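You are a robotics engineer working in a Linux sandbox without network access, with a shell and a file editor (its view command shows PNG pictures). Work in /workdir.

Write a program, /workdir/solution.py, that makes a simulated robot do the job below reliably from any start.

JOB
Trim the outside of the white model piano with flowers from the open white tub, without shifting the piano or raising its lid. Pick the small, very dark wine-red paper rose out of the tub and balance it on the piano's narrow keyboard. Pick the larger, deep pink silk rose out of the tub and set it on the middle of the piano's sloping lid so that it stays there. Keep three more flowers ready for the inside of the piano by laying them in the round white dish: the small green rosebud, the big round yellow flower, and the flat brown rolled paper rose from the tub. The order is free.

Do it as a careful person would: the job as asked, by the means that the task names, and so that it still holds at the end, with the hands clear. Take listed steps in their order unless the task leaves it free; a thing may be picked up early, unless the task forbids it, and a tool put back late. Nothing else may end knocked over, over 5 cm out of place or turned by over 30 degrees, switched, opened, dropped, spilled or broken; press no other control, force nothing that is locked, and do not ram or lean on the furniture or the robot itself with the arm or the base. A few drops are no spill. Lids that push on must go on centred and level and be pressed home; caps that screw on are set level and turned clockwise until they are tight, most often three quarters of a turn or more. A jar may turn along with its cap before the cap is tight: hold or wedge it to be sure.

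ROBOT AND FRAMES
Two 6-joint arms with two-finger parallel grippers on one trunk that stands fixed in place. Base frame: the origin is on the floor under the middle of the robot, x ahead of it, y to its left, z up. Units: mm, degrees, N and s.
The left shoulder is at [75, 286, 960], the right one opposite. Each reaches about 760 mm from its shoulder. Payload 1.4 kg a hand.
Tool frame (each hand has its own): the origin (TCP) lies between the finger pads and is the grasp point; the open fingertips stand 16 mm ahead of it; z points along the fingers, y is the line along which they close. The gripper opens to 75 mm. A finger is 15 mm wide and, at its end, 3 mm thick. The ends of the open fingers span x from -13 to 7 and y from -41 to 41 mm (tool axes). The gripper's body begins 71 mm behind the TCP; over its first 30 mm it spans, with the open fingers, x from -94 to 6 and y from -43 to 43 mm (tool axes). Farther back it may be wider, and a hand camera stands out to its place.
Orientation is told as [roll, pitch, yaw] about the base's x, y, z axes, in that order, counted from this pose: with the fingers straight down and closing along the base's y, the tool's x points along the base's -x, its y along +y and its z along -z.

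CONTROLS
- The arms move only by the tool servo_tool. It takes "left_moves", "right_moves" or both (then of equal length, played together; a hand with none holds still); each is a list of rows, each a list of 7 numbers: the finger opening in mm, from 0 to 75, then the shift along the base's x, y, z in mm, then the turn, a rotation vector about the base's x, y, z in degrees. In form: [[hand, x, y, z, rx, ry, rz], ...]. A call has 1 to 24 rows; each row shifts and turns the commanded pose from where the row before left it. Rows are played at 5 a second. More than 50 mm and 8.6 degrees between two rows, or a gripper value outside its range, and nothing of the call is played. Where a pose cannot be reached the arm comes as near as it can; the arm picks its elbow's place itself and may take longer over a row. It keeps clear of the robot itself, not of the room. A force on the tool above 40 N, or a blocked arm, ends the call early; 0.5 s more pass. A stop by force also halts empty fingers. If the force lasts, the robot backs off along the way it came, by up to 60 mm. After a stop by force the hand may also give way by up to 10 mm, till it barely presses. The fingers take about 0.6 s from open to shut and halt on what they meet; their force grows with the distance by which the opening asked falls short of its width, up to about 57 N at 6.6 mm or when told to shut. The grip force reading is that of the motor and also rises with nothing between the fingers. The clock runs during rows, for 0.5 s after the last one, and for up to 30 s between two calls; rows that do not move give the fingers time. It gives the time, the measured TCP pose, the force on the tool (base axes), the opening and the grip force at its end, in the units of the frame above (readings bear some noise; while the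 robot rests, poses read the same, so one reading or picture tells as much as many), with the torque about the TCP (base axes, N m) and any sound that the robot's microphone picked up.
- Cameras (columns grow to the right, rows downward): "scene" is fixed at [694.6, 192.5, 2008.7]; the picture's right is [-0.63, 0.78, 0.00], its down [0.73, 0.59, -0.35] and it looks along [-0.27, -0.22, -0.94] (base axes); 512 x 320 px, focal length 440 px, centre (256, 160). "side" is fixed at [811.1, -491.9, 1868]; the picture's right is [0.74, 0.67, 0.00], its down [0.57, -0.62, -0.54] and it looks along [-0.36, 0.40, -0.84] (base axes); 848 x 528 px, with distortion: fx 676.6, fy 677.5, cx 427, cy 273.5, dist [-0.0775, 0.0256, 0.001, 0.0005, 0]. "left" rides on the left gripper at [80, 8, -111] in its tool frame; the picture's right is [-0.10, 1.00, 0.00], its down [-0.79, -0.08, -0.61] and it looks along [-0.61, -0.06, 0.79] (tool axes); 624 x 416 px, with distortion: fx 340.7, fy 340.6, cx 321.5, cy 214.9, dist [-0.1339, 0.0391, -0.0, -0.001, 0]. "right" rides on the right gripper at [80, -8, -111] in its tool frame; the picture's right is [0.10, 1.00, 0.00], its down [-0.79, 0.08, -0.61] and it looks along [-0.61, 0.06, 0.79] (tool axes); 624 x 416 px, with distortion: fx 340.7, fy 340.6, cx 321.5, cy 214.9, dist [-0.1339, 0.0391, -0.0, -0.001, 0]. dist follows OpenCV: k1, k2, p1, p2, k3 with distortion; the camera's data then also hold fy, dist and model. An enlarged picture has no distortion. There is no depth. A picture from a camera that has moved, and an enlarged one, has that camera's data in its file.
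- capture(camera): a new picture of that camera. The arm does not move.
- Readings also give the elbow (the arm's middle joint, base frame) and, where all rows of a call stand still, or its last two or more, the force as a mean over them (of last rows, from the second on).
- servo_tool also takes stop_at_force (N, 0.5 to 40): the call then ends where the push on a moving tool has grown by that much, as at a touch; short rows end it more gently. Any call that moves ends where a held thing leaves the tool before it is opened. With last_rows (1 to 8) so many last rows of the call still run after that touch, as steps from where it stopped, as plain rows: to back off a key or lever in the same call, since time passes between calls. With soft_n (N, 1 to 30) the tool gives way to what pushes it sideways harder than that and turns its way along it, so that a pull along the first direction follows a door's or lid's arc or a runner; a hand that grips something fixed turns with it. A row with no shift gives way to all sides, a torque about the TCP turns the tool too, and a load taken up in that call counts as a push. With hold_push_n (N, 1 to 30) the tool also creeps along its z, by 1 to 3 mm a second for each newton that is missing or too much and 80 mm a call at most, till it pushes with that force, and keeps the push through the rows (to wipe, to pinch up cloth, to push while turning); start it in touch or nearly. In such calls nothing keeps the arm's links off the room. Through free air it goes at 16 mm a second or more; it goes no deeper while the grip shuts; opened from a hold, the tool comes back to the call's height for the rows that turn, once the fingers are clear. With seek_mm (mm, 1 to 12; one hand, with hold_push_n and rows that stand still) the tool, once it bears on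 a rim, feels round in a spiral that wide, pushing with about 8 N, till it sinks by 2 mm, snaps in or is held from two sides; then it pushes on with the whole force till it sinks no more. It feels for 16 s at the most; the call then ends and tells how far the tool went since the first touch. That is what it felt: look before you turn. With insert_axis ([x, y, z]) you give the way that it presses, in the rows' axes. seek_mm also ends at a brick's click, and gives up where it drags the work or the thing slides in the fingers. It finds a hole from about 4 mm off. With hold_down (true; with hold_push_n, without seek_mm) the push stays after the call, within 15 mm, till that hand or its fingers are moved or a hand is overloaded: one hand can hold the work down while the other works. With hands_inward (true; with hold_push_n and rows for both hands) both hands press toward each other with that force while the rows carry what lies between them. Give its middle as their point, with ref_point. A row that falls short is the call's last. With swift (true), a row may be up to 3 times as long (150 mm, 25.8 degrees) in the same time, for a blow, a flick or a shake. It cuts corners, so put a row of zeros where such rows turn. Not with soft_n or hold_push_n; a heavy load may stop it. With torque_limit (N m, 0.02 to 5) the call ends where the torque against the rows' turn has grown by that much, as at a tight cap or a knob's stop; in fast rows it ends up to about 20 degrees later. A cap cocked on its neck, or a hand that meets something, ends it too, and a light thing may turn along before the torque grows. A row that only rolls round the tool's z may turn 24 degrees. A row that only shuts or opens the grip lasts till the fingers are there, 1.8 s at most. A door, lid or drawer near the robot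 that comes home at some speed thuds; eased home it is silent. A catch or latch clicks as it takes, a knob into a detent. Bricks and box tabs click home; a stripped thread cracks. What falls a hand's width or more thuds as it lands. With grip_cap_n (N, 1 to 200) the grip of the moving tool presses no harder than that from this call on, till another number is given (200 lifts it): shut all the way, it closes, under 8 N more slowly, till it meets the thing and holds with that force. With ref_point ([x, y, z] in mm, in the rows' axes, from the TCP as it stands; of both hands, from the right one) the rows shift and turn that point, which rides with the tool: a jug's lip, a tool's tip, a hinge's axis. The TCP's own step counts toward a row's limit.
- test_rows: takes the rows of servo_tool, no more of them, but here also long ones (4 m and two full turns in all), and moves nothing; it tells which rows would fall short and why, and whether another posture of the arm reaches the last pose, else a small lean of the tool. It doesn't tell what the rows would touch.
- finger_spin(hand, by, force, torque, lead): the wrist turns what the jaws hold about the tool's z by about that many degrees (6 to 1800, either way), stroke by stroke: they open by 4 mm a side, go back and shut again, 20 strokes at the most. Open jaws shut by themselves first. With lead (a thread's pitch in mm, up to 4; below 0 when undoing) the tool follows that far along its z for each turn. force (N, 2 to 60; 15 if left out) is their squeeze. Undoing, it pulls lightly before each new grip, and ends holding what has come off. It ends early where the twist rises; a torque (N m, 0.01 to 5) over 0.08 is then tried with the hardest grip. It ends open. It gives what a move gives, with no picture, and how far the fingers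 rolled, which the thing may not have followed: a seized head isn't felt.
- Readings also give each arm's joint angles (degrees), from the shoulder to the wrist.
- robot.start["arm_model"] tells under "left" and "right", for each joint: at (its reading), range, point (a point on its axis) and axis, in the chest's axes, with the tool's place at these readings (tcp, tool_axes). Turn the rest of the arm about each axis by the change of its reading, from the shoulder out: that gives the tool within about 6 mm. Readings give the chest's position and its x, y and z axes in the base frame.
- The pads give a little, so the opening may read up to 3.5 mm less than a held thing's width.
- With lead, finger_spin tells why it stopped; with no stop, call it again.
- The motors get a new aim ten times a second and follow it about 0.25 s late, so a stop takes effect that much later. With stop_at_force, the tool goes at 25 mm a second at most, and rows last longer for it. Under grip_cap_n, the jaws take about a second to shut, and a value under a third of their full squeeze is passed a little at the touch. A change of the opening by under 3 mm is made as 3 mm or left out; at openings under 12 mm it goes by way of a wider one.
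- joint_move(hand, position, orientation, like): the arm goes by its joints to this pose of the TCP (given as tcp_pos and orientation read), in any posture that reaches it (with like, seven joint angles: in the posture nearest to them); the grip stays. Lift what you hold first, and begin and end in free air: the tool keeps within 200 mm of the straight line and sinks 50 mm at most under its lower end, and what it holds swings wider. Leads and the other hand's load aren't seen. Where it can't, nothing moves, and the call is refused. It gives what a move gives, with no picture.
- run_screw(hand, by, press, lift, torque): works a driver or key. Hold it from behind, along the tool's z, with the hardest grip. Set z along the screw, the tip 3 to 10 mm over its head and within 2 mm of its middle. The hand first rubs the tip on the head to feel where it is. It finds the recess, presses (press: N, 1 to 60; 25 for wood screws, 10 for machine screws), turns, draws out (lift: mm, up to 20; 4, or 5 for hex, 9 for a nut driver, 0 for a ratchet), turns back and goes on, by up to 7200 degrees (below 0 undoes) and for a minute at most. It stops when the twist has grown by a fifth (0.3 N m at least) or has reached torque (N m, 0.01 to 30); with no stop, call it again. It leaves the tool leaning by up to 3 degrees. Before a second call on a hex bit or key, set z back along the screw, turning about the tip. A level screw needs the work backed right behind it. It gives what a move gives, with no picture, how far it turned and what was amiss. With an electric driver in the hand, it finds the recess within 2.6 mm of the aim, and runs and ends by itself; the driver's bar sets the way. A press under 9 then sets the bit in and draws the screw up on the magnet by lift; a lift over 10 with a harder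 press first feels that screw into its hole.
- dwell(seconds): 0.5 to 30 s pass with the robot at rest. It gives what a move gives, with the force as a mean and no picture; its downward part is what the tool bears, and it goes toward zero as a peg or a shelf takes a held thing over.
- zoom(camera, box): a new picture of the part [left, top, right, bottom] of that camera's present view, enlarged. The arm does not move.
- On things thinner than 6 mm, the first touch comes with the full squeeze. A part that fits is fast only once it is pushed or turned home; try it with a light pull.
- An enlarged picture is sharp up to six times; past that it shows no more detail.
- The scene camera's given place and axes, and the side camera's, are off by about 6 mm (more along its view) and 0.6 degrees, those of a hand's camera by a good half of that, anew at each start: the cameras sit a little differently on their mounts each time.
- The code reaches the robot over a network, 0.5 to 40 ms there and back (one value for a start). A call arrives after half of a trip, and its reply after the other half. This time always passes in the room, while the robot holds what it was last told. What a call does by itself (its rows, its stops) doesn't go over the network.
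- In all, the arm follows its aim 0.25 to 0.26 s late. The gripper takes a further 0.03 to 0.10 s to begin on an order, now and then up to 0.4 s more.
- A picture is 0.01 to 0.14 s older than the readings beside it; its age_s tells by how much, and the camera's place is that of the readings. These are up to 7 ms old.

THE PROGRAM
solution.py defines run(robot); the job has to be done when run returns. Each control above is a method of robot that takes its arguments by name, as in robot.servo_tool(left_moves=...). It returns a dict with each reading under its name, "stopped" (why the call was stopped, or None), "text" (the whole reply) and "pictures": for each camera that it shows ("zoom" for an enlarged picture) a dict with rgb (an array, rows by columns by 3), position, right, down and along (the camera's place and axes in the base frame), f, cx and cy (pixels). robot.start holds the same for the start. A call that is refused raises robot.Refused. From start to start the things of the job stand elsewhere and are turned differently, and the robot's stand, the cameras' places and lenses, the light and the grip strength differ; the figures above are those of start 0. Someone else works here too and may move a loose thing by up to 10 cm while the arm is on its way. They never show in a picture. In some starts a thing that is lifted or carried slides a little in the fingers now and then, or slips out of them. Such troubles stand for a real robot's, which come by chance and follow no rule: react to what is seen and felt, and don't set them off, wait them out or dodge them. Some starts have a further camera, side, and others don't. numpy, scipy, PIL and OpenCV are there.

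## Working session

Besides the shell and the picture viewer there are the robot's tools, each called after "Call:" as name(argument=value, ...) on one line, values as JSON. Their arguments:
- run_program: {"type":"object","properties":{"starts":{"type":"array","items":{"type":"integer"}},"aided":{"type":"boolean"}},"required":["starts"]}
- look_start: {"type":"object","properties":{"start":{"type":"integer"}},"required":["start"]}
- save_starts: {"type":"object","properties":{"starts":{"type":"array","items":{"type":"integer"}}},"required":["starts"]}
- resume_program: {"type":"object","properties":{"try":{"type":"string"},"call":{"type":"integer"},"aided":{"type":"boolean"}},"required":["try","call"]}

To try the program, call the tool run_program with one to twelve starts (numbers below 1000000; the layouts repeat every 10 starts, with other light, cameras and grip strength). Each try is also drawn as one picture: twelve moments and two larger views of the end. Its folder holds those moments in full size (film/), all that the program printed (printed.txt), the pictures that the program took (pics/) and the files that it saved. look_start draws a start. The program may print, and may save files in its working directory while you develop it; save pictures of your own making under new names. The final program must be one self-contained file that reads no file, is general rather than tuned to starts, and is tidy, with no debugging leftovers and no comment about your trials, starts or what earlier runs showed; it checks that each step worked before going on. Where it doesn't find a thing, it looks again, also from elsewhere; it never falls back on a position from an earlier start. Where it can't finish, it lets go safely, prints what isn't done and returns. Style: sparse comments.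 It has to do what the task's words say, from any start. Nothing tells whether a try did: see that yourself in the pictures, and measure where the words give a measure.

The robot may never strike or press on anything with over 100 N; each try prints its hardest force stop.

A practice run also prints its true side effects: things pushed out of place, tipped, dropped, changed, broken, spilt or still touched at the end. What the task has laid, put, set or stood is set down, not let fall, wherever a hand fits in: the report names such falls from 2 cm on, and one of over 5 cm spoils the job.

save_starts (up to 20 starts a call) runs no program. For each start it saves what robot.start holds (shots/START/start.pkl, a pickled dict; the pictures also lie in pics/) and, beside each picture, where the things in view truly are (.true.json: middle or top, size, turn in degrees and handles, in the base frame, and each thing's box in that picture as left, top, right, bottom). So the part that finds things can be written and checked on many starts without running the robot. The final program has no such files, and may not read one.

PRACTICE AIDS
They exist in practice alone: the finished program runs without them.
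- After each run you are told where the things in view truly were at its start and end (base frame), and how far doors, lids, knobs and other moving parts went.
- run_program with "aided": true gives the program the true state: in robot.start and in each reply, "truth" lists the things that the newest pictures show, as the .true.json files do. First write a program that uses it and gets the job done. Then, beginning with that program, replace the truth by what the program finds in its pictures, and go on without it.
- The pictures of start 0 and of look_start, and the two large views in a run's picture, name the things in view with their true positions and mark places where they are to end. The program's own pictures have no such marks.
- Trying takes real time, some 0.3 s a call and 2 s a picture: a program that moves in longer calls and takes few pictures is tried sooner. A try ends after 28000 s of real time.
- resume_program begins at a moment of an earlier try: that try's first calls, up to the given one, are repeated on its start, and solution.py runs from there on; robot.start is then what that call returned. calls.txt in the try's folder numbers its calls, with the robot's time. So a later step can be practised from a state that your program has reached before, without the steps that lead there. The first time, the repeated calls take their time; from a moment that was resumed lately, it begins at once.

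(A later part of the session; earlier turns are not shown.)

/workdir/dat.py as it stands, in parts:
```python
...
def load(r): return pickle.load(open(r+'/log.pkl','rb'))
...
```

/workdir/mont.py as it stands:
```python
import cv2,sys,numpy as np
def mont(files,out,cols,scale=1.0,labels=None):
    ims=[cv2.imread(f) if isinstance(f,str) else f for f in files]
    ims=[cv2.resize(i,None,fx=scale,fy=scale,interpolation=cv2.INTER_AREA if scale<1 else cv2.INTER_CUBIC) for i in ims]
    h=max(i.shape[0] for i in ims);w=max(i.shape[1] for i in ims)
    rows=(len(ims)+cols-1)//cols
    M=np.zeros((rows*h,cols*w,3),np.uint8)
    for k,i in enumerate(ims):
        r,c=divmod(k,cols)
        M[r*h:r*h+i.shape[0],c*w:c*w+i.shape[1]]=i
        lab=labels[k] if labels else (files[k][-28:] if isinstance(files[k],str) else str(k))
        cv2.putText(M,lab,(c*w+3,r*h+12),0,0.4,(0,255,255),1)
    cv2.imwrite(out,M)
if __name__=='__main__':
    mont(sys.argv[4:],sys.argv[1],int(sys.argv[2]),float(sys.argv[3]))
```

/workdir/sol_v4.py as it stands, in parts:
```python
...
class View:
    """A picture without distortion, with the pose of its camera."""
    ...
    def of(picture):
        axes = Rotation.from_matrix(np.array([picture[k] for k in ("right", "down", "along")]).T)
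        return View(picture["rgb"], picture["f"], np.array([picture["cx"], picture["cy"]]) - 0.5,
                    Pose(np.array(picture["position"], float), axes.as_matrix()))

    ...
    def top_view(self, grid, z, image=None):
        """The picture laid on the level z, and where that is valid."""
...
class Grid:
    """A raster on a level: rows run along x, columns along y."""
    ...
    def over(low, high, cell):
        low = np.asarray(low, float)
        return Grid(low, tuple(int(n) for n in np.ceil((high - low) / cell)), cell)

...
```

View /workdir/runs/148_start132/film.png

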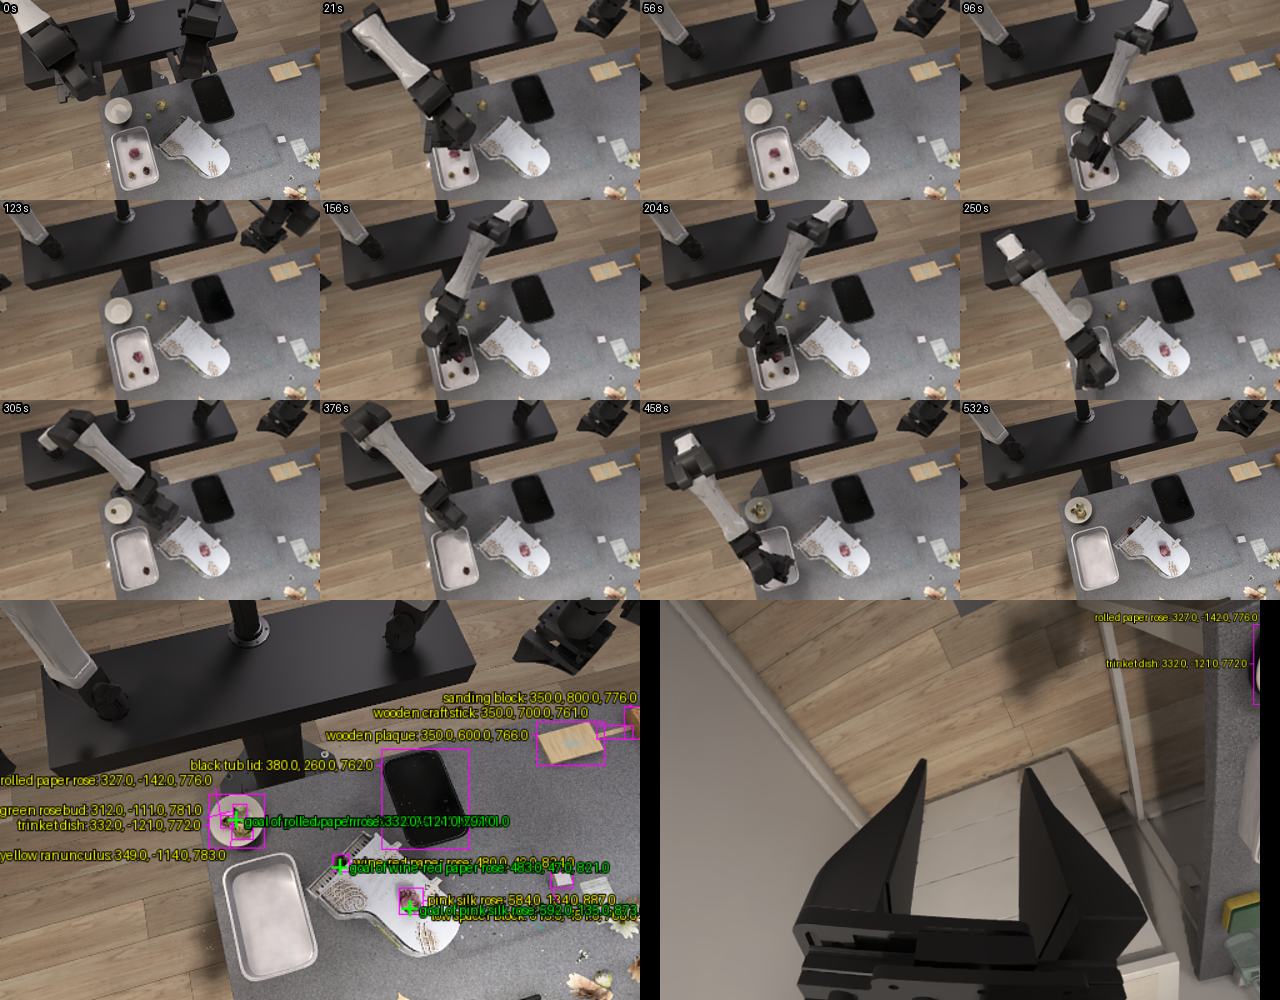

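View /workdir/runs/148_start139/film.png

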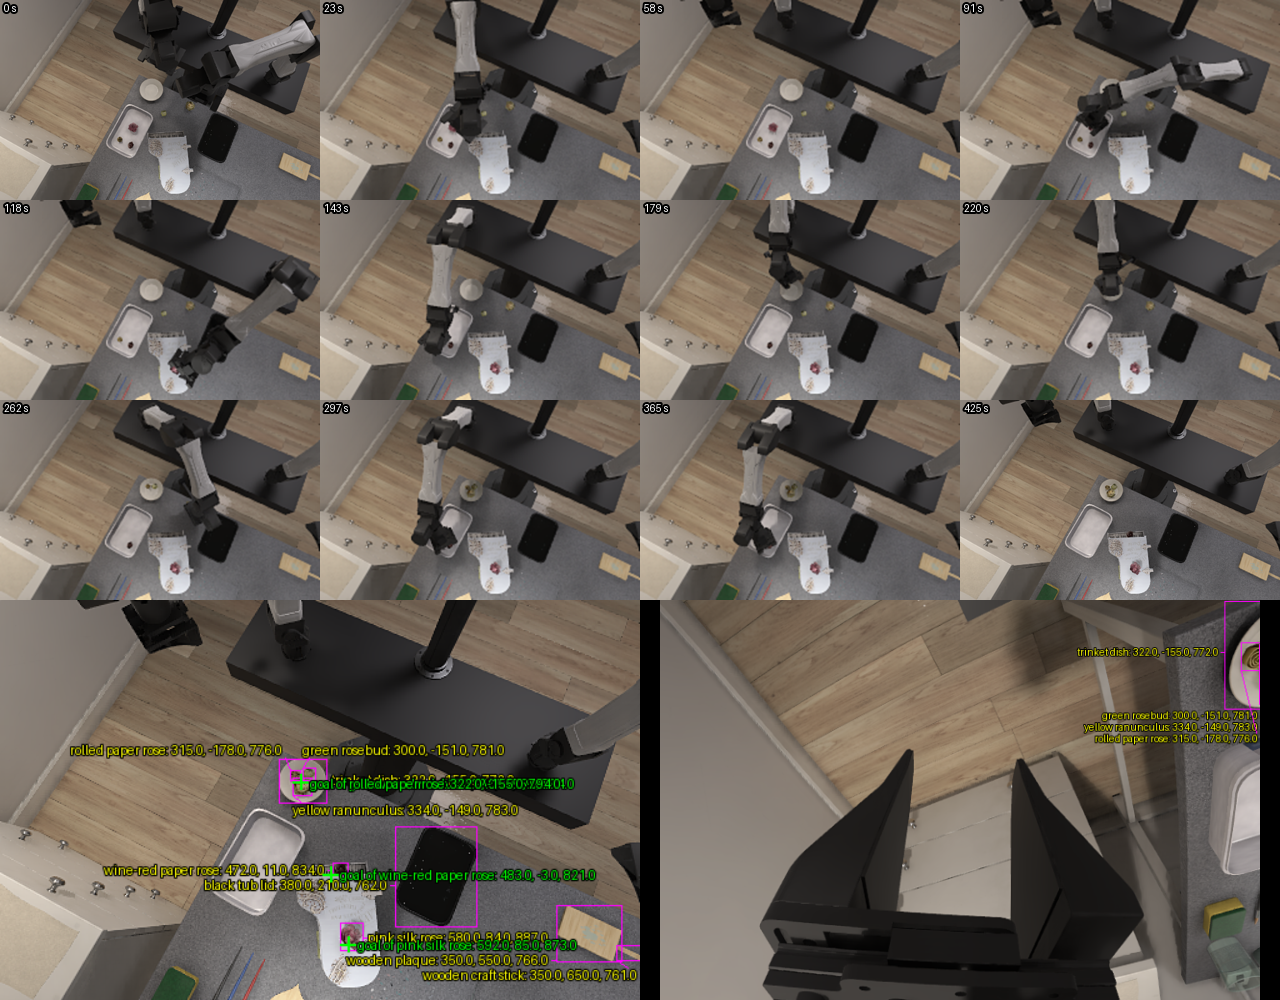

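```bash
cd /workdir; cat ends.py; ls runs/148_start132 runs/148_start132/film; cat runs/148_start132/printed.txt; grep -n -i "left the tool\|thud\|sound" runs/148_start13*/calls.txt | head -20
```

```text
import sys,glob,json,cv2,numpy as np
from mont import mont
ims=[];labs=[]
for pat in sys.argv[1:]:
  for r in sorted(glob.glob(f'runs/{pat}*')):
    fs=sorted(glob.glob(r+'/pics/*_zoom.png'),key=lambda f:int(f.split('/')[-1].split('_')[0]))
    J=[json.load(open(f[:-4]+'.json')) for f in fs]
    hand=[f for f,j in zip(fs,J) if j['position'][2]<1500]
    im=cv2.imread(hand[-1]);h,w=im.shape[:2]
    im=im[int(h*.2):int(h*.85),int(w*.2):int(w*.8)]
    im=cv2.resize(im,(420,300));im=np.uint8(255*(im/255.)**0.7)
    ims.append(im);labs.append(r[5:])
mont(ims,'v/a.png',3,1.0,labs)
runs/148_start132:
calls.txt
film
film.png
pics
printed.txt
solution.py

runs/148_start132/film:
00_0s.png
01_21s.png
02_56s.png
03_96s.png
04_123s.png
05_156s.png
06_204s.png
07_250s.png
08_305s.png
09_376s.png
10_458s.png
11_532s.png
the left arm was stopped in row 8 (left hand): the held thing left the tool; the commanded pose is now the measured one; looking again
the left arm was stopped in row 6 (left hand): the held thing left the tool; the commanded pose is now the measured one; looking again
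all five flowers are in place
```

```bash
cd /workdir; cat > endc.py <<'E'
import sys,glob,json,cv2,numpy as np
from mont import mont
import importlib.util
spec=importlib.util.spec_from_file_location('s','sol_v4.py');S=importlib.util.module_from_spec(spec);sys.modules['s']=S;spec.loader.exec_module(S)
ims=[];labs=[]
for r in sorted(glob.glob(f'runs/{sys.argv[1]}*')):
    fs=sorted(glob.glob(r+'/pics/*_zoom.png'),key=lambda f:int(f.split('/')[-1].split('_')[0]))
    J=[json.load(open(f[:-4]+'.json')) for f in fs]
    last=[]
    for f,j in list(zip(fs,J))[::-1]:
        if j['position'][2]<1500: break
        last.append((f,j))
    n=int(r.split('start')[-1])%10
    sh={1:(-50,0),5:(0,50),7:(0,50),9:(0,-50)}.get(n,(0,0))
    g=S.Grid.over(np.array([250,-230])+sh,np.array([680,240])+sh,0.9)
    out=np.zeros((*g.shape,3),np.uint8)
    for f,j in last:
        j=dict(j);j['rgb']=cv2.imread(f)
        im,v=S.View.of(j).top_view(g,810)
        out[v]=im[v]
    ims.append(np.uint8(255*(out/255.)**0.75));labs.append(r[5:])
mont(ims[:6],'v/a.png',3,1.0,labs[:6]);mont(ims[6:],'v/b.png',2,1.0,labs[6:])
E
python endc.py 148; python ends.py 148; cp v/a.png v/c.png; python endc.py 148
```

```text
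(no output)
```

View /workdir/v/a.png

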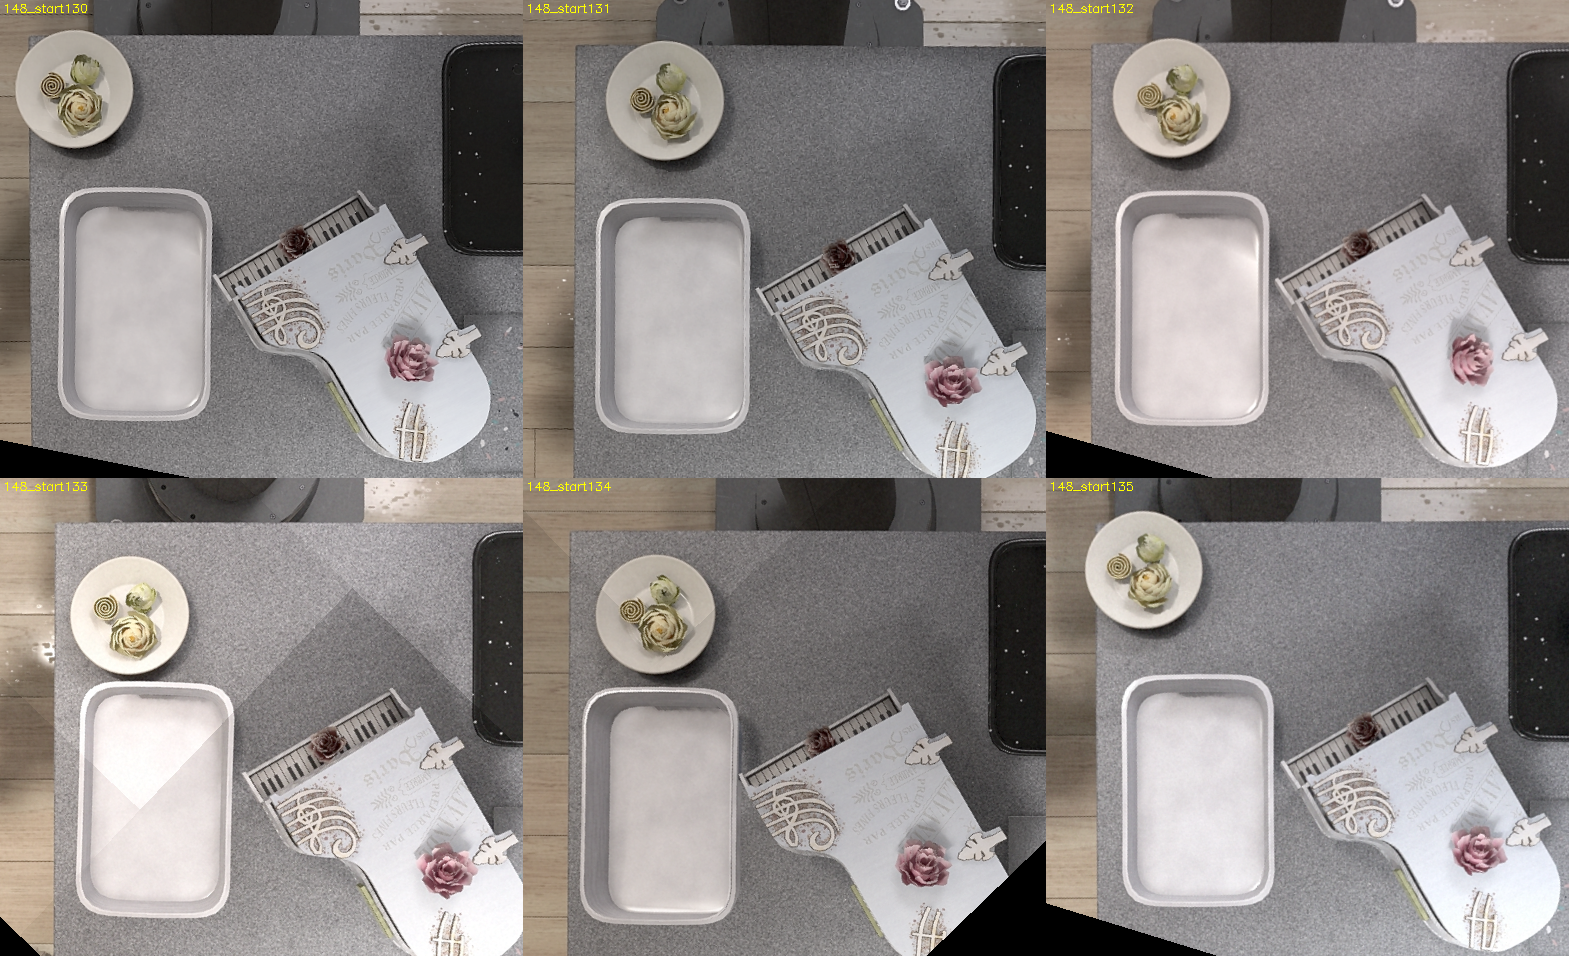

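View /workdir/v/b.png

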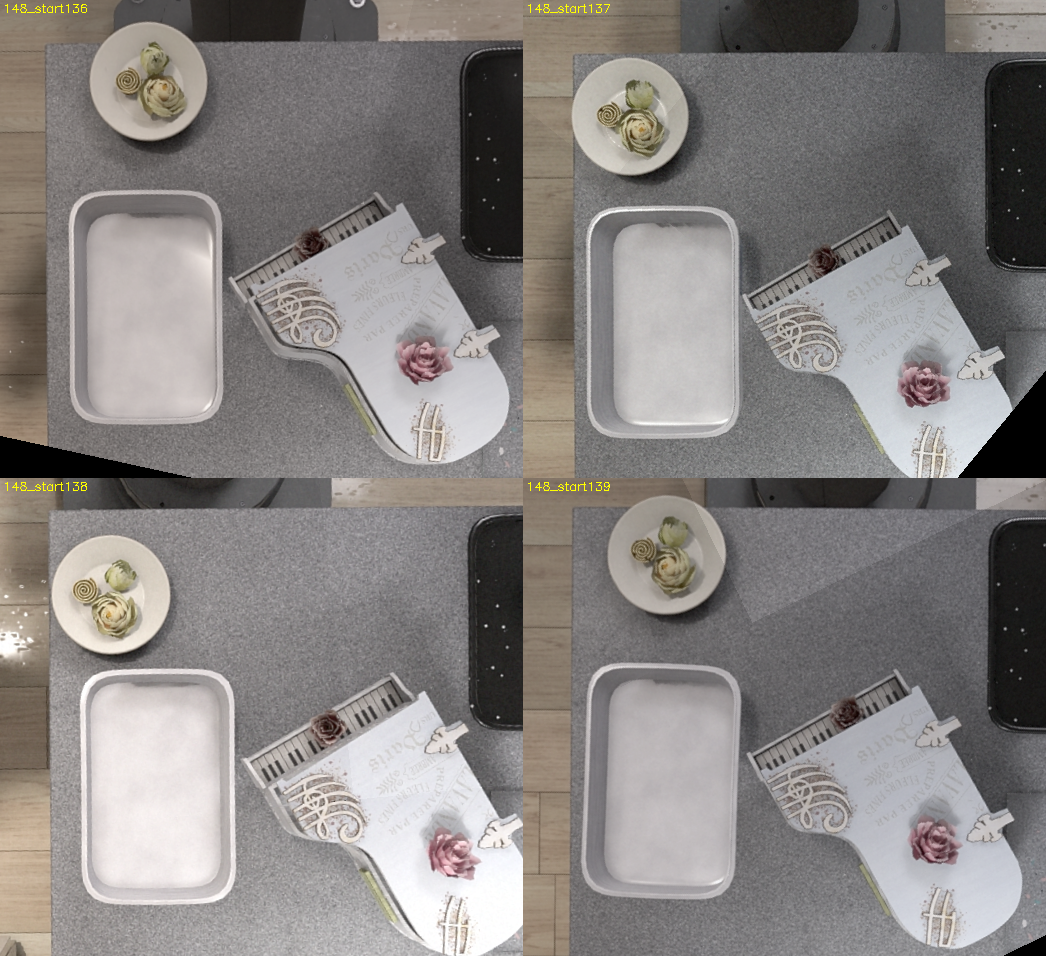

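View /workdir/v/c.png

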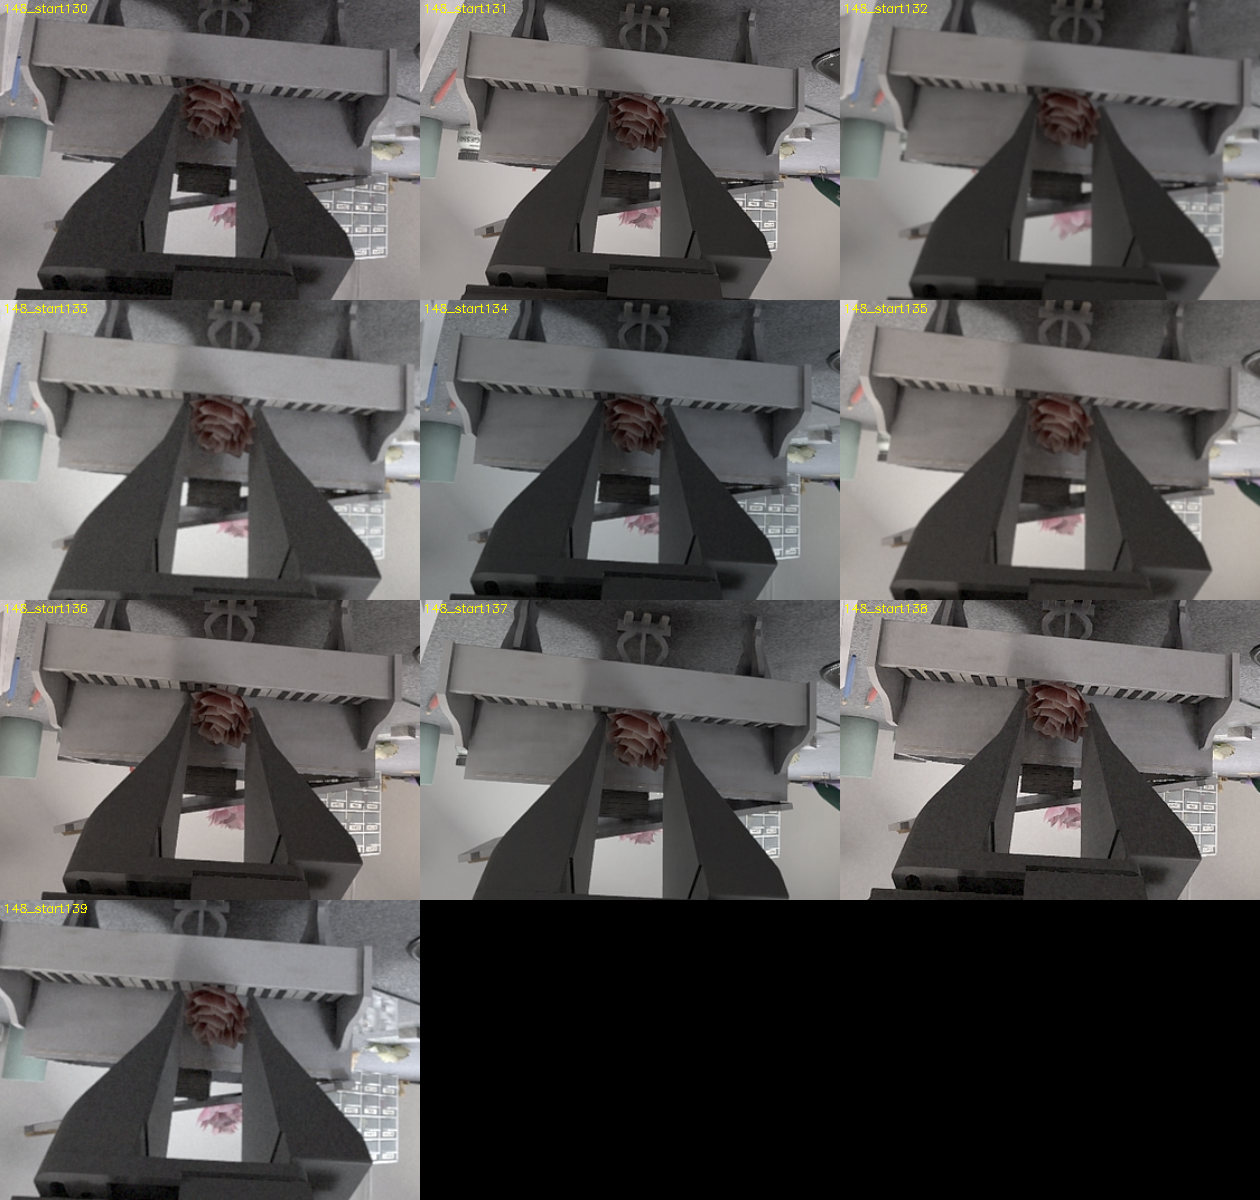

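Call:
run_program(starts=[140,141,142,143,144,145,146,147,148,149])

```text
start 140: the program ran to its end; ended at 420 s after 328 calls; force stops 0; side effects: none; picture: runs/149_start140/film.png
truly, at the start (base frame, mm): wine-red paper rose middle [584.0, -74.0, 775.0], turned -90.0 degrees; piano keyboard top [483.0, 47.0, 821.0], turned -60.0 degrees; pink silk rose middle [510.0, -100.0, 778.0], turned -90.0 degrees; piano lid top top [592.0, 135.0, 873.0], turned -60.0 degrees; green rosebud middle [377.0, 18.0, 773.0], turned -36.0 degrees; trinket dish middle [329.0, -153.0, 772.0], turned -173.0 degrees; yellow ranunculus middle [309.0, 85.0, 775.0], turned -179.0 degrees; rolled paper rose middle [584.0, -127.0, 771.0], turned -90.0 degrees; tall support block middle [520.0, 68.0, 853.0], turned -60.0 degrees; flower tub middle [530.0, -100.0, 789.0], turned -90.0 degrees; black tub lid middle [380.0, 260.0, 762.0], turned -90.0 degrees; piano lid middle [564.0, 113.0, 873.0], turned to 11.9 degrees (shut 12.0, open 96.0); model piano middle [570.0, 100.0, 808.0], turned -60.0 degrees; tall support block middle [625.0, 129.0, 853.0], turned -60.0 degrees
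truly, at the end (base frame, mm): wine-red paper rose middle [480.0, 45.0, 834.0], turned -113.0 degrees; piano keyboard top [483.0, 47.0, 821.0], turned -60.0 degrees; pink silk rose middle [583.0, 135.0, 887.0], turned -89.0 degrees; piano lid top top [592.0, 135.0, 873.0], turned -60.0 degrees; green rosebud middle [309.0, -145.0, 781.0], turned -112.0 degrees; trinket dish middle [327.0, -154.0, 772.0], turned -171.0 degrees; yellow ranunculus middle [345.0, -150.0, 783.0], turned 144.0 degrees; rolled paper rose middle [324.0, -176.0, 776.0], turned -3.0 degrees; wooden plaque middle [350.0, 600.0, 766.0], turned -90.0 degrees; black tub lid middle [380.0, 260.0, 762.0], turned -90.0 degrees; wooden craft stick middle [350.0, 700.0, 761.0], turned -90.0 degrees; sanding block middle [350.0, 800.0, 776.0], turned -90.0 degrees
truly, parts that move: piano lid turns from 12 (shut) to 96 (open) degrees: 11.9 at the start, 11.9 to 11.9 on the way, 11.9 at the end
all five flowers are in place

start 141: the program ran to its end; ended at 410 s after 317 calls; force stops 0; side effects: none; picture: runs/149_start141/film.png
truly, at the start (base frame, mm): wine-red paper rose middle [534.0, -74.0, 775.0], turned -90.0 degrees; piano keyboard top [433.0, 47.0, 821.0], turned -60.0 degrees; pink silk rose middle [460.0, -100.0, 778.0], turned -90.0 degrees; piano lid top top [542.0, 135.0, 873.0], turned -60.0 degrees; green rosebud middle [316.0, -2.0, 773.0], turned 45.0 degrees; trinket dish middle [280.0, -111.0, 772.0], turned -118.0 degrees; yellow ranunculus middle [304.0, 116.0, 775.0], turned 32.0 degrees; rolled paper rose middle [534.0, -127.0, 771.0], turned -90.0 degrees; tall support block middle [470.0, 68.0, 853.0], turned -60.0 degrees; flower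 tub middle [480.0, -100.0, 789.0], turned -90.0 degrees; piano lid middle [514.0, 113.0, 873.0], turned to 11.9 degrees (shut 12.0, open 96.0); black tub lid middle [330.0, 260.0, 762.0], turned -90.0 degrees; model piano middle [520.0, 100.0, 808.0], turned -60.0 degrees; tall support block middle [575.0, 129.0, 853.0], turned -60.0 degrees; glass mixing mat middle [563.0, 318.0, 762.0], turned -90.0 degrees
truly, at the end (base frame, mm): wine-red paper rose middle [430.0, 47.0, 833.0], turned -114.0 degrees; piano keyboard top [433.0, 47.0, 821.0], turned -60.0 degrees; pink silk rose middle [535.0, 131.0, 888.0], turned -63.0 degrees; piano lid top top [542.0, 135.0, 873.0], turned -60.0 degrees; green rosebud middle [257.0, -104.0, 781.0], turned -20.0 degrees; trinket dish middle [280.0, -111.0, 772.0], turned -118.0 degrees; yellow ranunculus middle [290.0, -102.0, 783.0], turned 12.0 degrees; rolled paper rose middle [278.0, -132.0, 776.0], turned -92.0 degrees; wooden plaque middle [300.0, 600.0, 766.0], turned -90.0 degrees; black tub lid middle [330.0, 260.0, 762.0], turned -90.0 degrees; wooden craft stick middle [300.0, 700.0, 761.0], turned -90.0 degrees; low spacer block middle [563.0, 451.0, 768.0], turned -97.0 degrees; sanding block middle [300.0, 800.0, 776.0], turned -90.0 degrees; glass mixing mat middle [563.0, 318.0, 762.0], turned -90.0 degrees
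truly, parts that move: piano lid turns from 12 (shut) to 96 (open) degrees: 11.9 at the start, 11.9 to 11.9 on the way, 11.9 at the end
all five flowers are in place

start 142: the program ran to its end; ended at 428 s after 348 calls; force stops 0; side effects: none; picture: runs/149_start142/film.png
truly, at the start (base frame, mm): wine-red paper rose middle [584.0, -74.0, 775.0], turned -90.0 degrees; piano keyboard top [483.0, 47.0, 821.0], turned -60.0 degrees; pink silk rose middle [510.0, -100.0, 778.0], turned -90.0 degrees; piano lid top top [592.0, 135.0, 873.0], turned -60.0 degrees; green rosebud middle [385.0, -13.0, 773.0], turned 98.0 degrees; trinket dish middle [334.0, -121.0, 772.0], turned -123.0 degrees; yellow ranunculus middle [355.0, 51.0, 775.0], turned 101.0 degrees; rolled paper rose middle [584.0, -127.0, 771.0], turned -90.0 degrees; tall support block middle [520.0, 68.0, 853.0], turned -60.0 degrees; black tub lid middle [380.0, 260.0, 762.0], turned -90.0 degrees; piano lid middle [564.0, 113.0, 873.0], turned to 11.9 degrees (shut 12.0, open 96.0); model piano middle [570.0, 100.0, 808.0], turned -60.0 degrees; flower tub middle [530.0, -100.0, 789.0], turned -90.0 degrees; tall support block middle [625.0, 129.0, 853.0], turned -60.0 degrees; glass mixing mat middle [613.0, 318.0, 762.0], turned -90.0 degrees
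truly, at the end (base frame, mm): wine-red paper rose middle [480.0, 45.0, 834.0], turned -112.0 degrees; piano keyboard top [483.0, 47.0, 821.0], turned -60.0 degrees; pink silk rose middle [584.0, 134.0, 887.0], turned -95.0 degrees; piano lid top top [592.0, 135.0, 873.0], turned -60.0 degrees; green rosebud middle [312.0, -116.0, 781.0], turned 32.0 degrees; trinket dish middle [334.0, -121.0, 772.0], turned -123.0 degrees; yellow ranunculus middle [348.0, -113.0, 783.0], turned 35.0 degrees; rolled paper rose middle [330.0, -143.0, 776.0], turned -8.0 degrees; wooden plaque middle [350.0, 600.0, 766.0], turned -90.0 degrees; black tub lid middle [380.0, 260.0, 762.0], turned -90.0 degrees; wooden craft stick middle [350.0, 700.0, 761.0], turned -90.0 degrees; sanding block middle [350.0, 800.0, 776.0], turned -90.0 degrees; low spacer block middle [613.0, 451.0, 768.0], turned -97.0 degrees
truly, parts that move: piano lid turns from 12 (shut) to 96 (open) degrees: 11.9 at the start, 11.9 to 11.9 on the way, 11.9 at the end
all five flowers are in place

start 143: the program ran to its end; ended at 467 s after 355 calls; force stops 0; side effects: none; picture: runs/149_start143/film.png
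truly, at the start (base frame, mm): wine-red paper rose middle [584.0, -74.0, 775.0], turned -90.0 degrees; piano keyboard top [483.0, 47.0, 821.0], turned -60.0 degrees; pink silk rose middle [510.0, -100.0, 778.0], turned -90.0 degrees; piano lid top top [592.0, 135.0, 873.0], turned -60.0 degrees; green rosebud middle [382.0, 13.0, 773.0], turned 127.0 degrees; trinket dish middle [359.0, -128.0, 772.0], turned 2.0 degrees; yellow ranunculus middle [354.0, 131.0, 775.0], turned 149.0 degrees; rolled paper rose middle [584.0, -127.0, 771.0], turned -90.0 degrees; tall support block middle [520.0, 68.0, 853.0], turned -60.0 degrees; black tub lid middle [380.0, 260.0, 762.0], turned -90.0 degrees; piano lid middle [564.0, 113.0, 873.0], turned to 11.9 degrees (shut 12.0, open 96.0); flower tub middle [530.0, -100.0, 789.0], turned -90.0 degrees; model piano middle [570.0, 100.0, 808.0], turned -60.0 degrees; tall support block middle [625.0, 129.0, 853.0], turned -60.0 degrees
truly, at the end (base frame, mm): wine-red paper rose middle [480.0, 45.0, 834.0], turned -114.0 degrees; piano keyboard top [483.0, 47.0, 821.0], turned -60.0 degrees; pink silk rose middle [584.0, 137.0, 887.0], turned -87.0 degrees; piano lid top top [592.0, 135.0, 873.0], turned -60.0 degrees; green rosebud middle [344.0, -118.0, 781.0], turned 56.0 degrees; trinket dish middle [360.0, -128.0, 772.0], turned 1.0 degrees; yellow ranunculus middle [377.0, -126.0, 783.0], turned 101.0 degrees; rolled paper rose middle [355.0, -149.0, 776.0], turned -63.0 degrees; wooden plaque middle [350.0, 600.0, 766.0], turned -90.0 degrees; black tub lid middle [380.0, 260.0, 762.0], turned -90.0 degrees; wooden craft stick middle [350.0, 700.0, 761.0], turned -90.0 degrees; sanding block middle [350.0, 800.0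, 776.0], turned -90.0 degrees; low spacer block middle [613.0, 451.0, 768.0], turned -97.0 degrees
truly, parts that move: piano lid turns from 12 (shut) to 96 (open) degrees: 11.9 at the start, 11.9 to 11.9 on the way, 11.9 at the end
the rolled paper rose is no longer where it was; looking again
all five flowers are in place

start 144: the program ran to its end; ended at 622 s after 491 calls; force stops 0; side effects: none; picture: runs/149_start144/film.png
truly, at the start (base frame, mm): wine-red paper rose middle [584.0, -74.0, 775.0], turned -90.0 degrees; piano keyboard top [483.0, 47.0, 821.0], turned -60.0 degrees; pink silk rose middle [510.0, -100.0, 778.0], turned -90.0 degrees; piano lid top top [592.0, 135.0, 873.0], turned -60.0 degrees; green rosebud middle [384.0, 1.0, 773.0], turned -168.0 degrees; trinket dish middle [359.0, -110.0, 772.0], turned 179.0 degrees; yellow ranunculus middle [387.0, 122.0, 775.0], turned 103.0 degrees; rolled paper rose middle [584.0, -127.0, 771.0], turned -90.0 degrees; tall support block middle [520.0, 68.0, 853.0], turned -60.0 degrees; black tub lid middle [380.0, 260.0, 762.0], turned -90.0 degrees; piano lid middle [564.0, 113.0, 873.0], turned to 11.9 degrees (shut 12.0, open 96.0); model piano middle [570.0, 100.0, 808.0], turned -60.0 degrees; flower tub middle [530.0, -100.0, 789.0], turned -90.0 degrees; tall support block middle [625.0, 129.0, 853.0], turned -60.0 degrees; glass mixing mat middle [613.0, 318.0, 762.0], turned -90.0 degrees
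truly, at the end (base frame, mm): wine-red paper rose middle [480.0, 46.0, 834.0], turned -114.0 degrees; piano keyboard top [483.0, 47.0, 821.0], turned -60.0 degrees; pink silk rose middle [587.0, 136.0, 884.0], turned -100.0 degrees; piano lid top top [592.0, 135.0, 873.0], turned -60.0 degrees; green rosebud middle [339.0, -101.0, 781.0], turned 125.0 degrees; trinket dish middle [359.0, -110.0, 772.0], turned 179.0 degrees; yellow ranunculus middle [375.0, -106.0, 783.0], turned 120.0 degrees; rolled paper rose middle [354.0, -131.0, 776.0], turned -8.0 degrees; wooden plaque middle [350.0, 600.0, 766.0], turned -90.0 degrees; black tub lid middle [381.0, 260.0, 762.0], turned -90.0 degrees; wooden craft stick middle [350.0, 700.0, 761.0], turned -90.0 degrees; sanding block middle [350.0, 800.0, 776.0], turned -90.0 degrees; low spacer block middle [613.0, 451.0, 768.0], turned -97.0 degrees
truly, parts that move: piano lid turns from 12 (shut) to 96 (open) degrees: 11.9 at the start, 11.9 to 11.9 on the way, 11.9 at the end
the pink silk rose is no longer where it was; looking again
the left arm was stopped in row 21 (left hand): the held thing left the tool; the commanded pose is now the measured one; looking again
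the pink silk rose is no longer where it was; looking again
the left arm was stopped in row 8 (left hand): the held thing left the tool; the commanded pose is now the measured one; looking again
the left arm was stopped in row 9 (left hand): the held thing left the tool; the commanded pose is now the measured one; looking again
all five flowers are in place

start 145: the program ran to its end; ended at 497 s after 410 calls; force stops 0; side effects: none; picture: runs/149_start145/film.png
truly, at the start (base frame, mm): wine-red paper rose middle [584.0, -24.0, 775.0], turned -90.0 degrees; piano keyboard top [483.0, 97.0, 821.0], turned -60.0 degrees; pink silk rose middle [510.0, -50.0, 778.0], turned -90.0 degrees; piano lid top top [592.0, 185.0, 873.0], turned -60.0 degrees; green rosebud middle [383.0, 61.0, 773.0], turned 60.0 degrees; trinket dish middle [324.0, -99.0, 772.0], turned -73.0 degrees; yellow ranunculus middle [299.0, 61.0, 775.0], turned -12.0 degrees; rolled paper rose middle [584.0, -77.0, 771.0], turned -90.0 degrees; tall support block middle [520.0, 118.0, 853.0], turned -60.0 degrees; piano lid middle [564.0, 163.0, 873.0], turned to 11.9 degrees (shut 12.0, open 96.0); black tub lid middle [380.0, 310.0, 762.0], turned -90.0 degrees; flower tub middle [530.0, -50.0, 789.0], turned -90.0 degrees; model piano middle [570.0, 150.0, 808.0], turned -60.0 degrees; tall support block middle [625.0, 179.0, 853.0], turned -60.0 degrees
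truly, at the end (base frame, mm): wine-red paper rose middle [479.0, 96.0, 834.0], turned -109.0 degrees; piano keyboard top [483.0, 97.0, 821.0], turned -60.0 degrees; pink silk rose middle [583.0, 184.0, 887.0], turned -44.0 degrees; piano lid top top [592.0, 185.0, 873.0], turned -60.0 degrees; green rosebud middle [302.0, -93.0, 781.0], turned -9.0 degrees; trinket dish middle [324.0, -99.0, 772.0], turned -73.0 degrees; yellow ranunculus middle [335.0, -93.0, 783.0], turned -42.0 degrees; rolled paper rose middle [316.0, -123.0, 776.0], turned -8.0 degrees; black tub lid middle [380.0, 310.0, 762.0], turned -90.0 degrees; wooden plaque middle [350.0, 650.0, 766.0], turned -90.0 degrees; wooden craft stick middle [350.0, 750.0, 761.0], turned -90.0 degrees
truly, parts that move: piano lid turns from 12 (shut) to 96 (open) degrees: 11.9 at the start, 11.9 to 11.9 on the way, 11.9 at the end
the pink silk rose is no longer where it was; looking again
all five flowers are in place

start 146: the program ran to its end; ended at 422 s after 335 calls; force stops 0; side effects: none; picture: runs/149_start146/film.png
truly, at the start (base frame, mm): wine-red paper rose middle [584.0, -74.0, 775.0], turned -90.0 degrees; piano keyboard top [483.0, 47.0, 821.0], turned -60.0 degrees; pink silk rose middle [510.0, -100.0, 778.0], turned -90.0 degrees; piano lid top top [592.0, 135.0, 873.0], turned -60.0 degrees; green rosebud middle [364.0, 4.0, 773.0], turned -172.0 degrees; trinket dish middle [317.0, -99.0, 772.0], turned 79.0 degrees; yellow ranunculus middle [325.0, 89.0, 775.0], turned -108.0 degrees; rolled paper rose middle [584.0, -127.0, 771.0], turned -90.0 degrees; tall support block middle [520.0, 68.0, 853.0], turned -60.0 degrees; black tub lid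 middle [380.0, 260.0, 762.0], turned -90.0 degrees; piano lid middle [564.0, 113.0, 873.0], turned to 11.9 degrees (shut 12.0, open 96.0); model piano middle [570.0, 100.0, 808.0], turned -60.0 degrees; flower tub middle [530.0, -100.0, 789.0], turned -90.0 degrees; tall support block middle [625.0, 129.0, 853.0], turned -60.0 degrees; glass mixing mat middle [613.0, 318.0, 762.0], turned -90.0 degrees
truly, at the end (base frame, mm): wine-red paper rose middle [480.0, 45.0, 834.0], turned -111.0 degrees; piano keyboard top [483.0, 47.0, 821.0], turned -60.0 degrees; pink silk rose middle [585.0, 132.0, 888.0], turned -67.0 degrees; piano lid top top [592.0, 135.0, 873.0], turned -60.0 degrees; green rosebud middle [295.0, -97.0, 781.0], turned 128.0 degrees; trinket dish middle [317.0, -100.0, 772.0], turned 83.0 degrees; yellow ranunculus middle [333.0, -85.0, 783.0], turned -116.0 degrees; rolled paper rose middle [314.0, -119.0, 776.0], turned 1.0 degrees; wooden plaque middle [350.0, 600.0, 766.0], turned -90.0 degrees; black tub lid middle [380.0, 260.0, 762.0], turned -90.0 degrees; wooden craft stick middle [350.0, 700.0, 761.0], turned -90.0 degrees; sanding block middle [350.0, 800.0, 776.0], turned -90.0 degrees; low spacer block middle [613.0, 451.0, 768.0], turned -97.0 degrees
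truly, parts that move: piano lid turns from 12 (shut) to 96 (open) degrees: 11.9 at the start, 11.9 to 11.9 on the way, 11.9 at the end
all five flowers are in place

start 147: the program ran to its end; ended at 413 s after 334 calls; force stops 0; side effects: none; picture: runs/149_start147/film.png
truly, at the start (base frame, mm): wine-red paper rose middle [584.0, -24.0, 775.0], turned -90.0 degrees; piano keyboard top [483.0, 97.0, 821.0], turned -60.0 degrees; pink silk rose middle [510.0, -50.0, 778.0], turned -90.0 degrees; piano lid top top [592.0, 185.0, 873.0], turned -60.0 degrees; green rosebud middle [394.0, 92.0, 773.0], turned -12.0 degrees; trinket dish middle [337.0, -88.0, 772.0], turned 72.0 degrees; yellow ranunculus middle [334.0, 27.0, 775.0], turned -157.0 degrees; rolled paper rose middle [584.0, -77.0, 771.0], turned -90.0 degrees; tall support block middle [520.0, 118.0, 853.0], turned -60.0 degrees; black tub lid middle [380.0, 310.0, 762.0], turned -90.0 degrees; piano lid middle [564.0, 163.0, 873.0], turned to 11.9 degrees (shut 12.0, open 96.0); model piano middle [570.0, 150.0, 808.0], turned -60.0 degrees; flower tub middle [530.0, -50.0, 789.0], turned -90.0 degrees; tall support block middle [625.0, 179.0, 853.0], turned -60.0 degrees; glass mixing mat middle [613.0, 368.0, 762.0], turned -90.0 degrees
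truly, at the end (base frame, mm): wine-red paper rose middle [480.0, 94.0, 834.0], turned -109.0 degrees; piano keyboard top [483.0, 97.0, 821.0], turned -60.0 degrees; pink silk rose middle [584.0, 183.0, 887.0], turned -61.0 degrees; piano lid top top [592.0, 185.0, 873.0], turned -60.0 degrees; green rosebud middle [315.0, -84.0, 781.0], turned -90.0 degrees; trinket dish middle [337.0, -88.0, 772.0], turned 72.0 degrees; yellow ranunculus middle [352.0, -80.0, 783.0], turned 175.0 degrees; rolled paper rose middle [333.0, -110.0, 776.0], turned -10.0 degrees; black tub lid middle [380.0, 310.0, 762.0], turned -90.0 degrees; wooden plaque middle [350.0, 650.0, 766.0], turned -90.0 degrees; wooden craft stick middle [350.0, 750.0, 761.0], turned -90.0 degrees
truly, parts that move: piano lid turns from 12 (shut) to 96 (open) degrees: 11.9 at the start, 11.9 to 11.9 on the way, 11.9 at the end
all five flowers are in place

start 148: the program ran to its end; ended at 533 s after 411 calls; force stops 0; side effects: none; picture: runs/149_start148/film.png
truly, at the start (base frame, mm): wine-red paper rose middle [584.0, -74.0, 775.0], turned -90.0 degrees; piano keyboard top [483.0, 47.0, 821.0], turned -60.0 degrees; pink silk rose middle [510.0, -100.0, 778.0], turned -90.0 degrees; piano lid top top [592.0, 135.0, 873.0], turned -60.0 degrees; green rosebud middle [375.0, -30.0, 773.0], turned -69.0 degrees; trinket dish middle [354.0, -141.0, 772.0], turned 93.0 degrees; yellow ranunculus middle [336.0, 127.0, 775.0], turned 81.0 degrees; rolled paper rose middle [584.0, -127.0, 771.0], turned -90.0 degrees; tall support block middle [520.0, 68.0, 853.0], turned -60.0 degrees; flower tub middle [530.0, -100.0, 789.0], turned -90.0 degrees; black tub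 lid middle [380.0, 260.0, 762.0], turned -90.0 degrees; piano lid middle [564.0, 113.0, 873.0], turned to 11.9 degrees (shut 12.0, open 96.0); model piano middle [570.0, 100.0, 808.0], turned -60.0 degrees; tall support block middle [625.0, 129.0, 853.0], turned -60.0 degrees
truly, at the end (base frame, mm): wine-red paper rose middle [480.0, 45.0, 834.0], turned -114.0 degrees; piano keyboard top [483.0, 47.0, 821.0], turned -60.0 degrees; pink silk rose middle [587.0, 132.0, 888.0], turned -87.0 degrees; piano lid top top [592.0, 135.0, 873.0], turned -60.0 degrees; green rosebud middle [335.0, -133.0, 781.0], turned -137.0 degrees; trinket dish middle [353.0, -141.0, 772.0], turned 93.0 degrees; yellow ranunculus middle [369.0, -140.0, 783.0], turned 29.0 degrees; rolled paper rose middle [344.0, -164.0, 776.0], turned -8.0 degrees; wooden plaque middle [350.0, 600.0, 766.0], turned -90.0 degrees; black tub lid middle [380.0, 260.0, 762.0], turned -90.0 degrees; wooden craft stick middle [350.0, 700.0, 761.0], turned -90.0 degrees; sanding block middle [350.0, 800.0, 776.0], turned -90.0 degrees; low spacer block middle [613.0, 451.0, 768.0], turned -97.0 degrees
truly, parts that move: piano lid turns from 12 (shut) to 96 (open) degrees: 11.9 at the start, 11.9 to 11.9 on the way, 11.9 at the end
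the pink silk rose is no longer where it was; looking again
the rolled paper rose is no longer where it was; looking again
the rolled paper rose is no longer where it was; looking again
all five flowers are in place

start 149: the program ran to its end; ended at 558 s after 428 calls; force stops 0; side effects: none; picture: runs/149_start149/film.png
truly, at the start (base frame, mm): wine-red paper rose middle [584.0, -124.0, 775.0], turned -90.0 degrees; piano keyboard top [483.0, -3.0, 821.0], turned -60.0 degrees; pink silk rose middle [510.0, -150.0, 778.0], turned -90.0 degrees; piano lid top top [592.0, 85.0, 873.0], turned -60.0 degrees; green rosebud middle [392.0, -55.0, 773.0], turned -53.0 degrees; trinket dish middle [319.0, -156.0, 772.0], turned -170.0 degrees; yellow ranunculus middle [306.0, 37.0, 775.0], turned 39.0 degrees; rolled paper rose middle [584.0, -177.0, 771.0], turned -90.0 degrees; black tub lid middle [380.0, 210.0, 762.0], turned -90.0 degrees; tall support block middle [520.0, 18.0, 853.0], turned -60.0 degrees; flower tub middle [530.0, -150.0, 789.0], turned -90.0 degrees; piano lid middle [564.0, 63.0, 873.0], turned to 11.9 degrees (shut 12.0, open 96.0); model piano middle [570.0, 50.0, 808.0], turned -60.0 degrees; tall support block middle [625.0, 79.0, 853.0], turned -60.0 degrees
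truly, at the end (base frame, mm): wine-red paper rose middle [473.0, 8.0, 834.0], turned -116.0 degrees; piano keyboard top [482.0, -4.0, 821.0], turned -60.0 degrees; pink silk rose middle [583.0, 84.0, 887.0], turned -50.0 degrees; piano lid top top [591.0, 84.0, 873.0], turned -60.0 degrees; green rosebud middle [303.0, -150.0, 781.0], turned -119.0 degrees; trinket dish middle [320.0, -159.0, 772.0], turned -169.0 degrees; yellow ranunculus middle [337.0, -154.0, 783.0], turned 1.0 degrees; rolled paper rose middle [314.0, -180.0, 776.0], turned -15.0 degrees; wooden plaque middle [350.0, 550.0, 766.0], turned -90.0 degrees; wooden craft stick middle [350.0, 650.0, 761.0], turned -90.0 degrees; black tub lid middle [380.0, 210.0, 762.0], turned -90.0 degrees; sanding block middle [350.0, 750.0, 776.0], turned -90.0 degrees; low spacer block middle [613.0, 401.0, 768.0], turned -97.0 degrees
truly, parts that move: piano lid turns from 12 (shut) to 96 (open) degrees: 11.9 at the start, 11.9 to 11.9 on the way, 11.9 at the end
the pink silk rose is no longer where it was; looking again
the left arm was stopped in row 10 (left hand): the held thing left the tool; the commanded pose is now the measured one; looking again
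all five flowers are in place
```

```bash
cd /workdir; python endc.py 149; cmp solution.py sol_v4.py && cmp solution.py runs/149_start149/solution.py && echo same
```

```text
same
```

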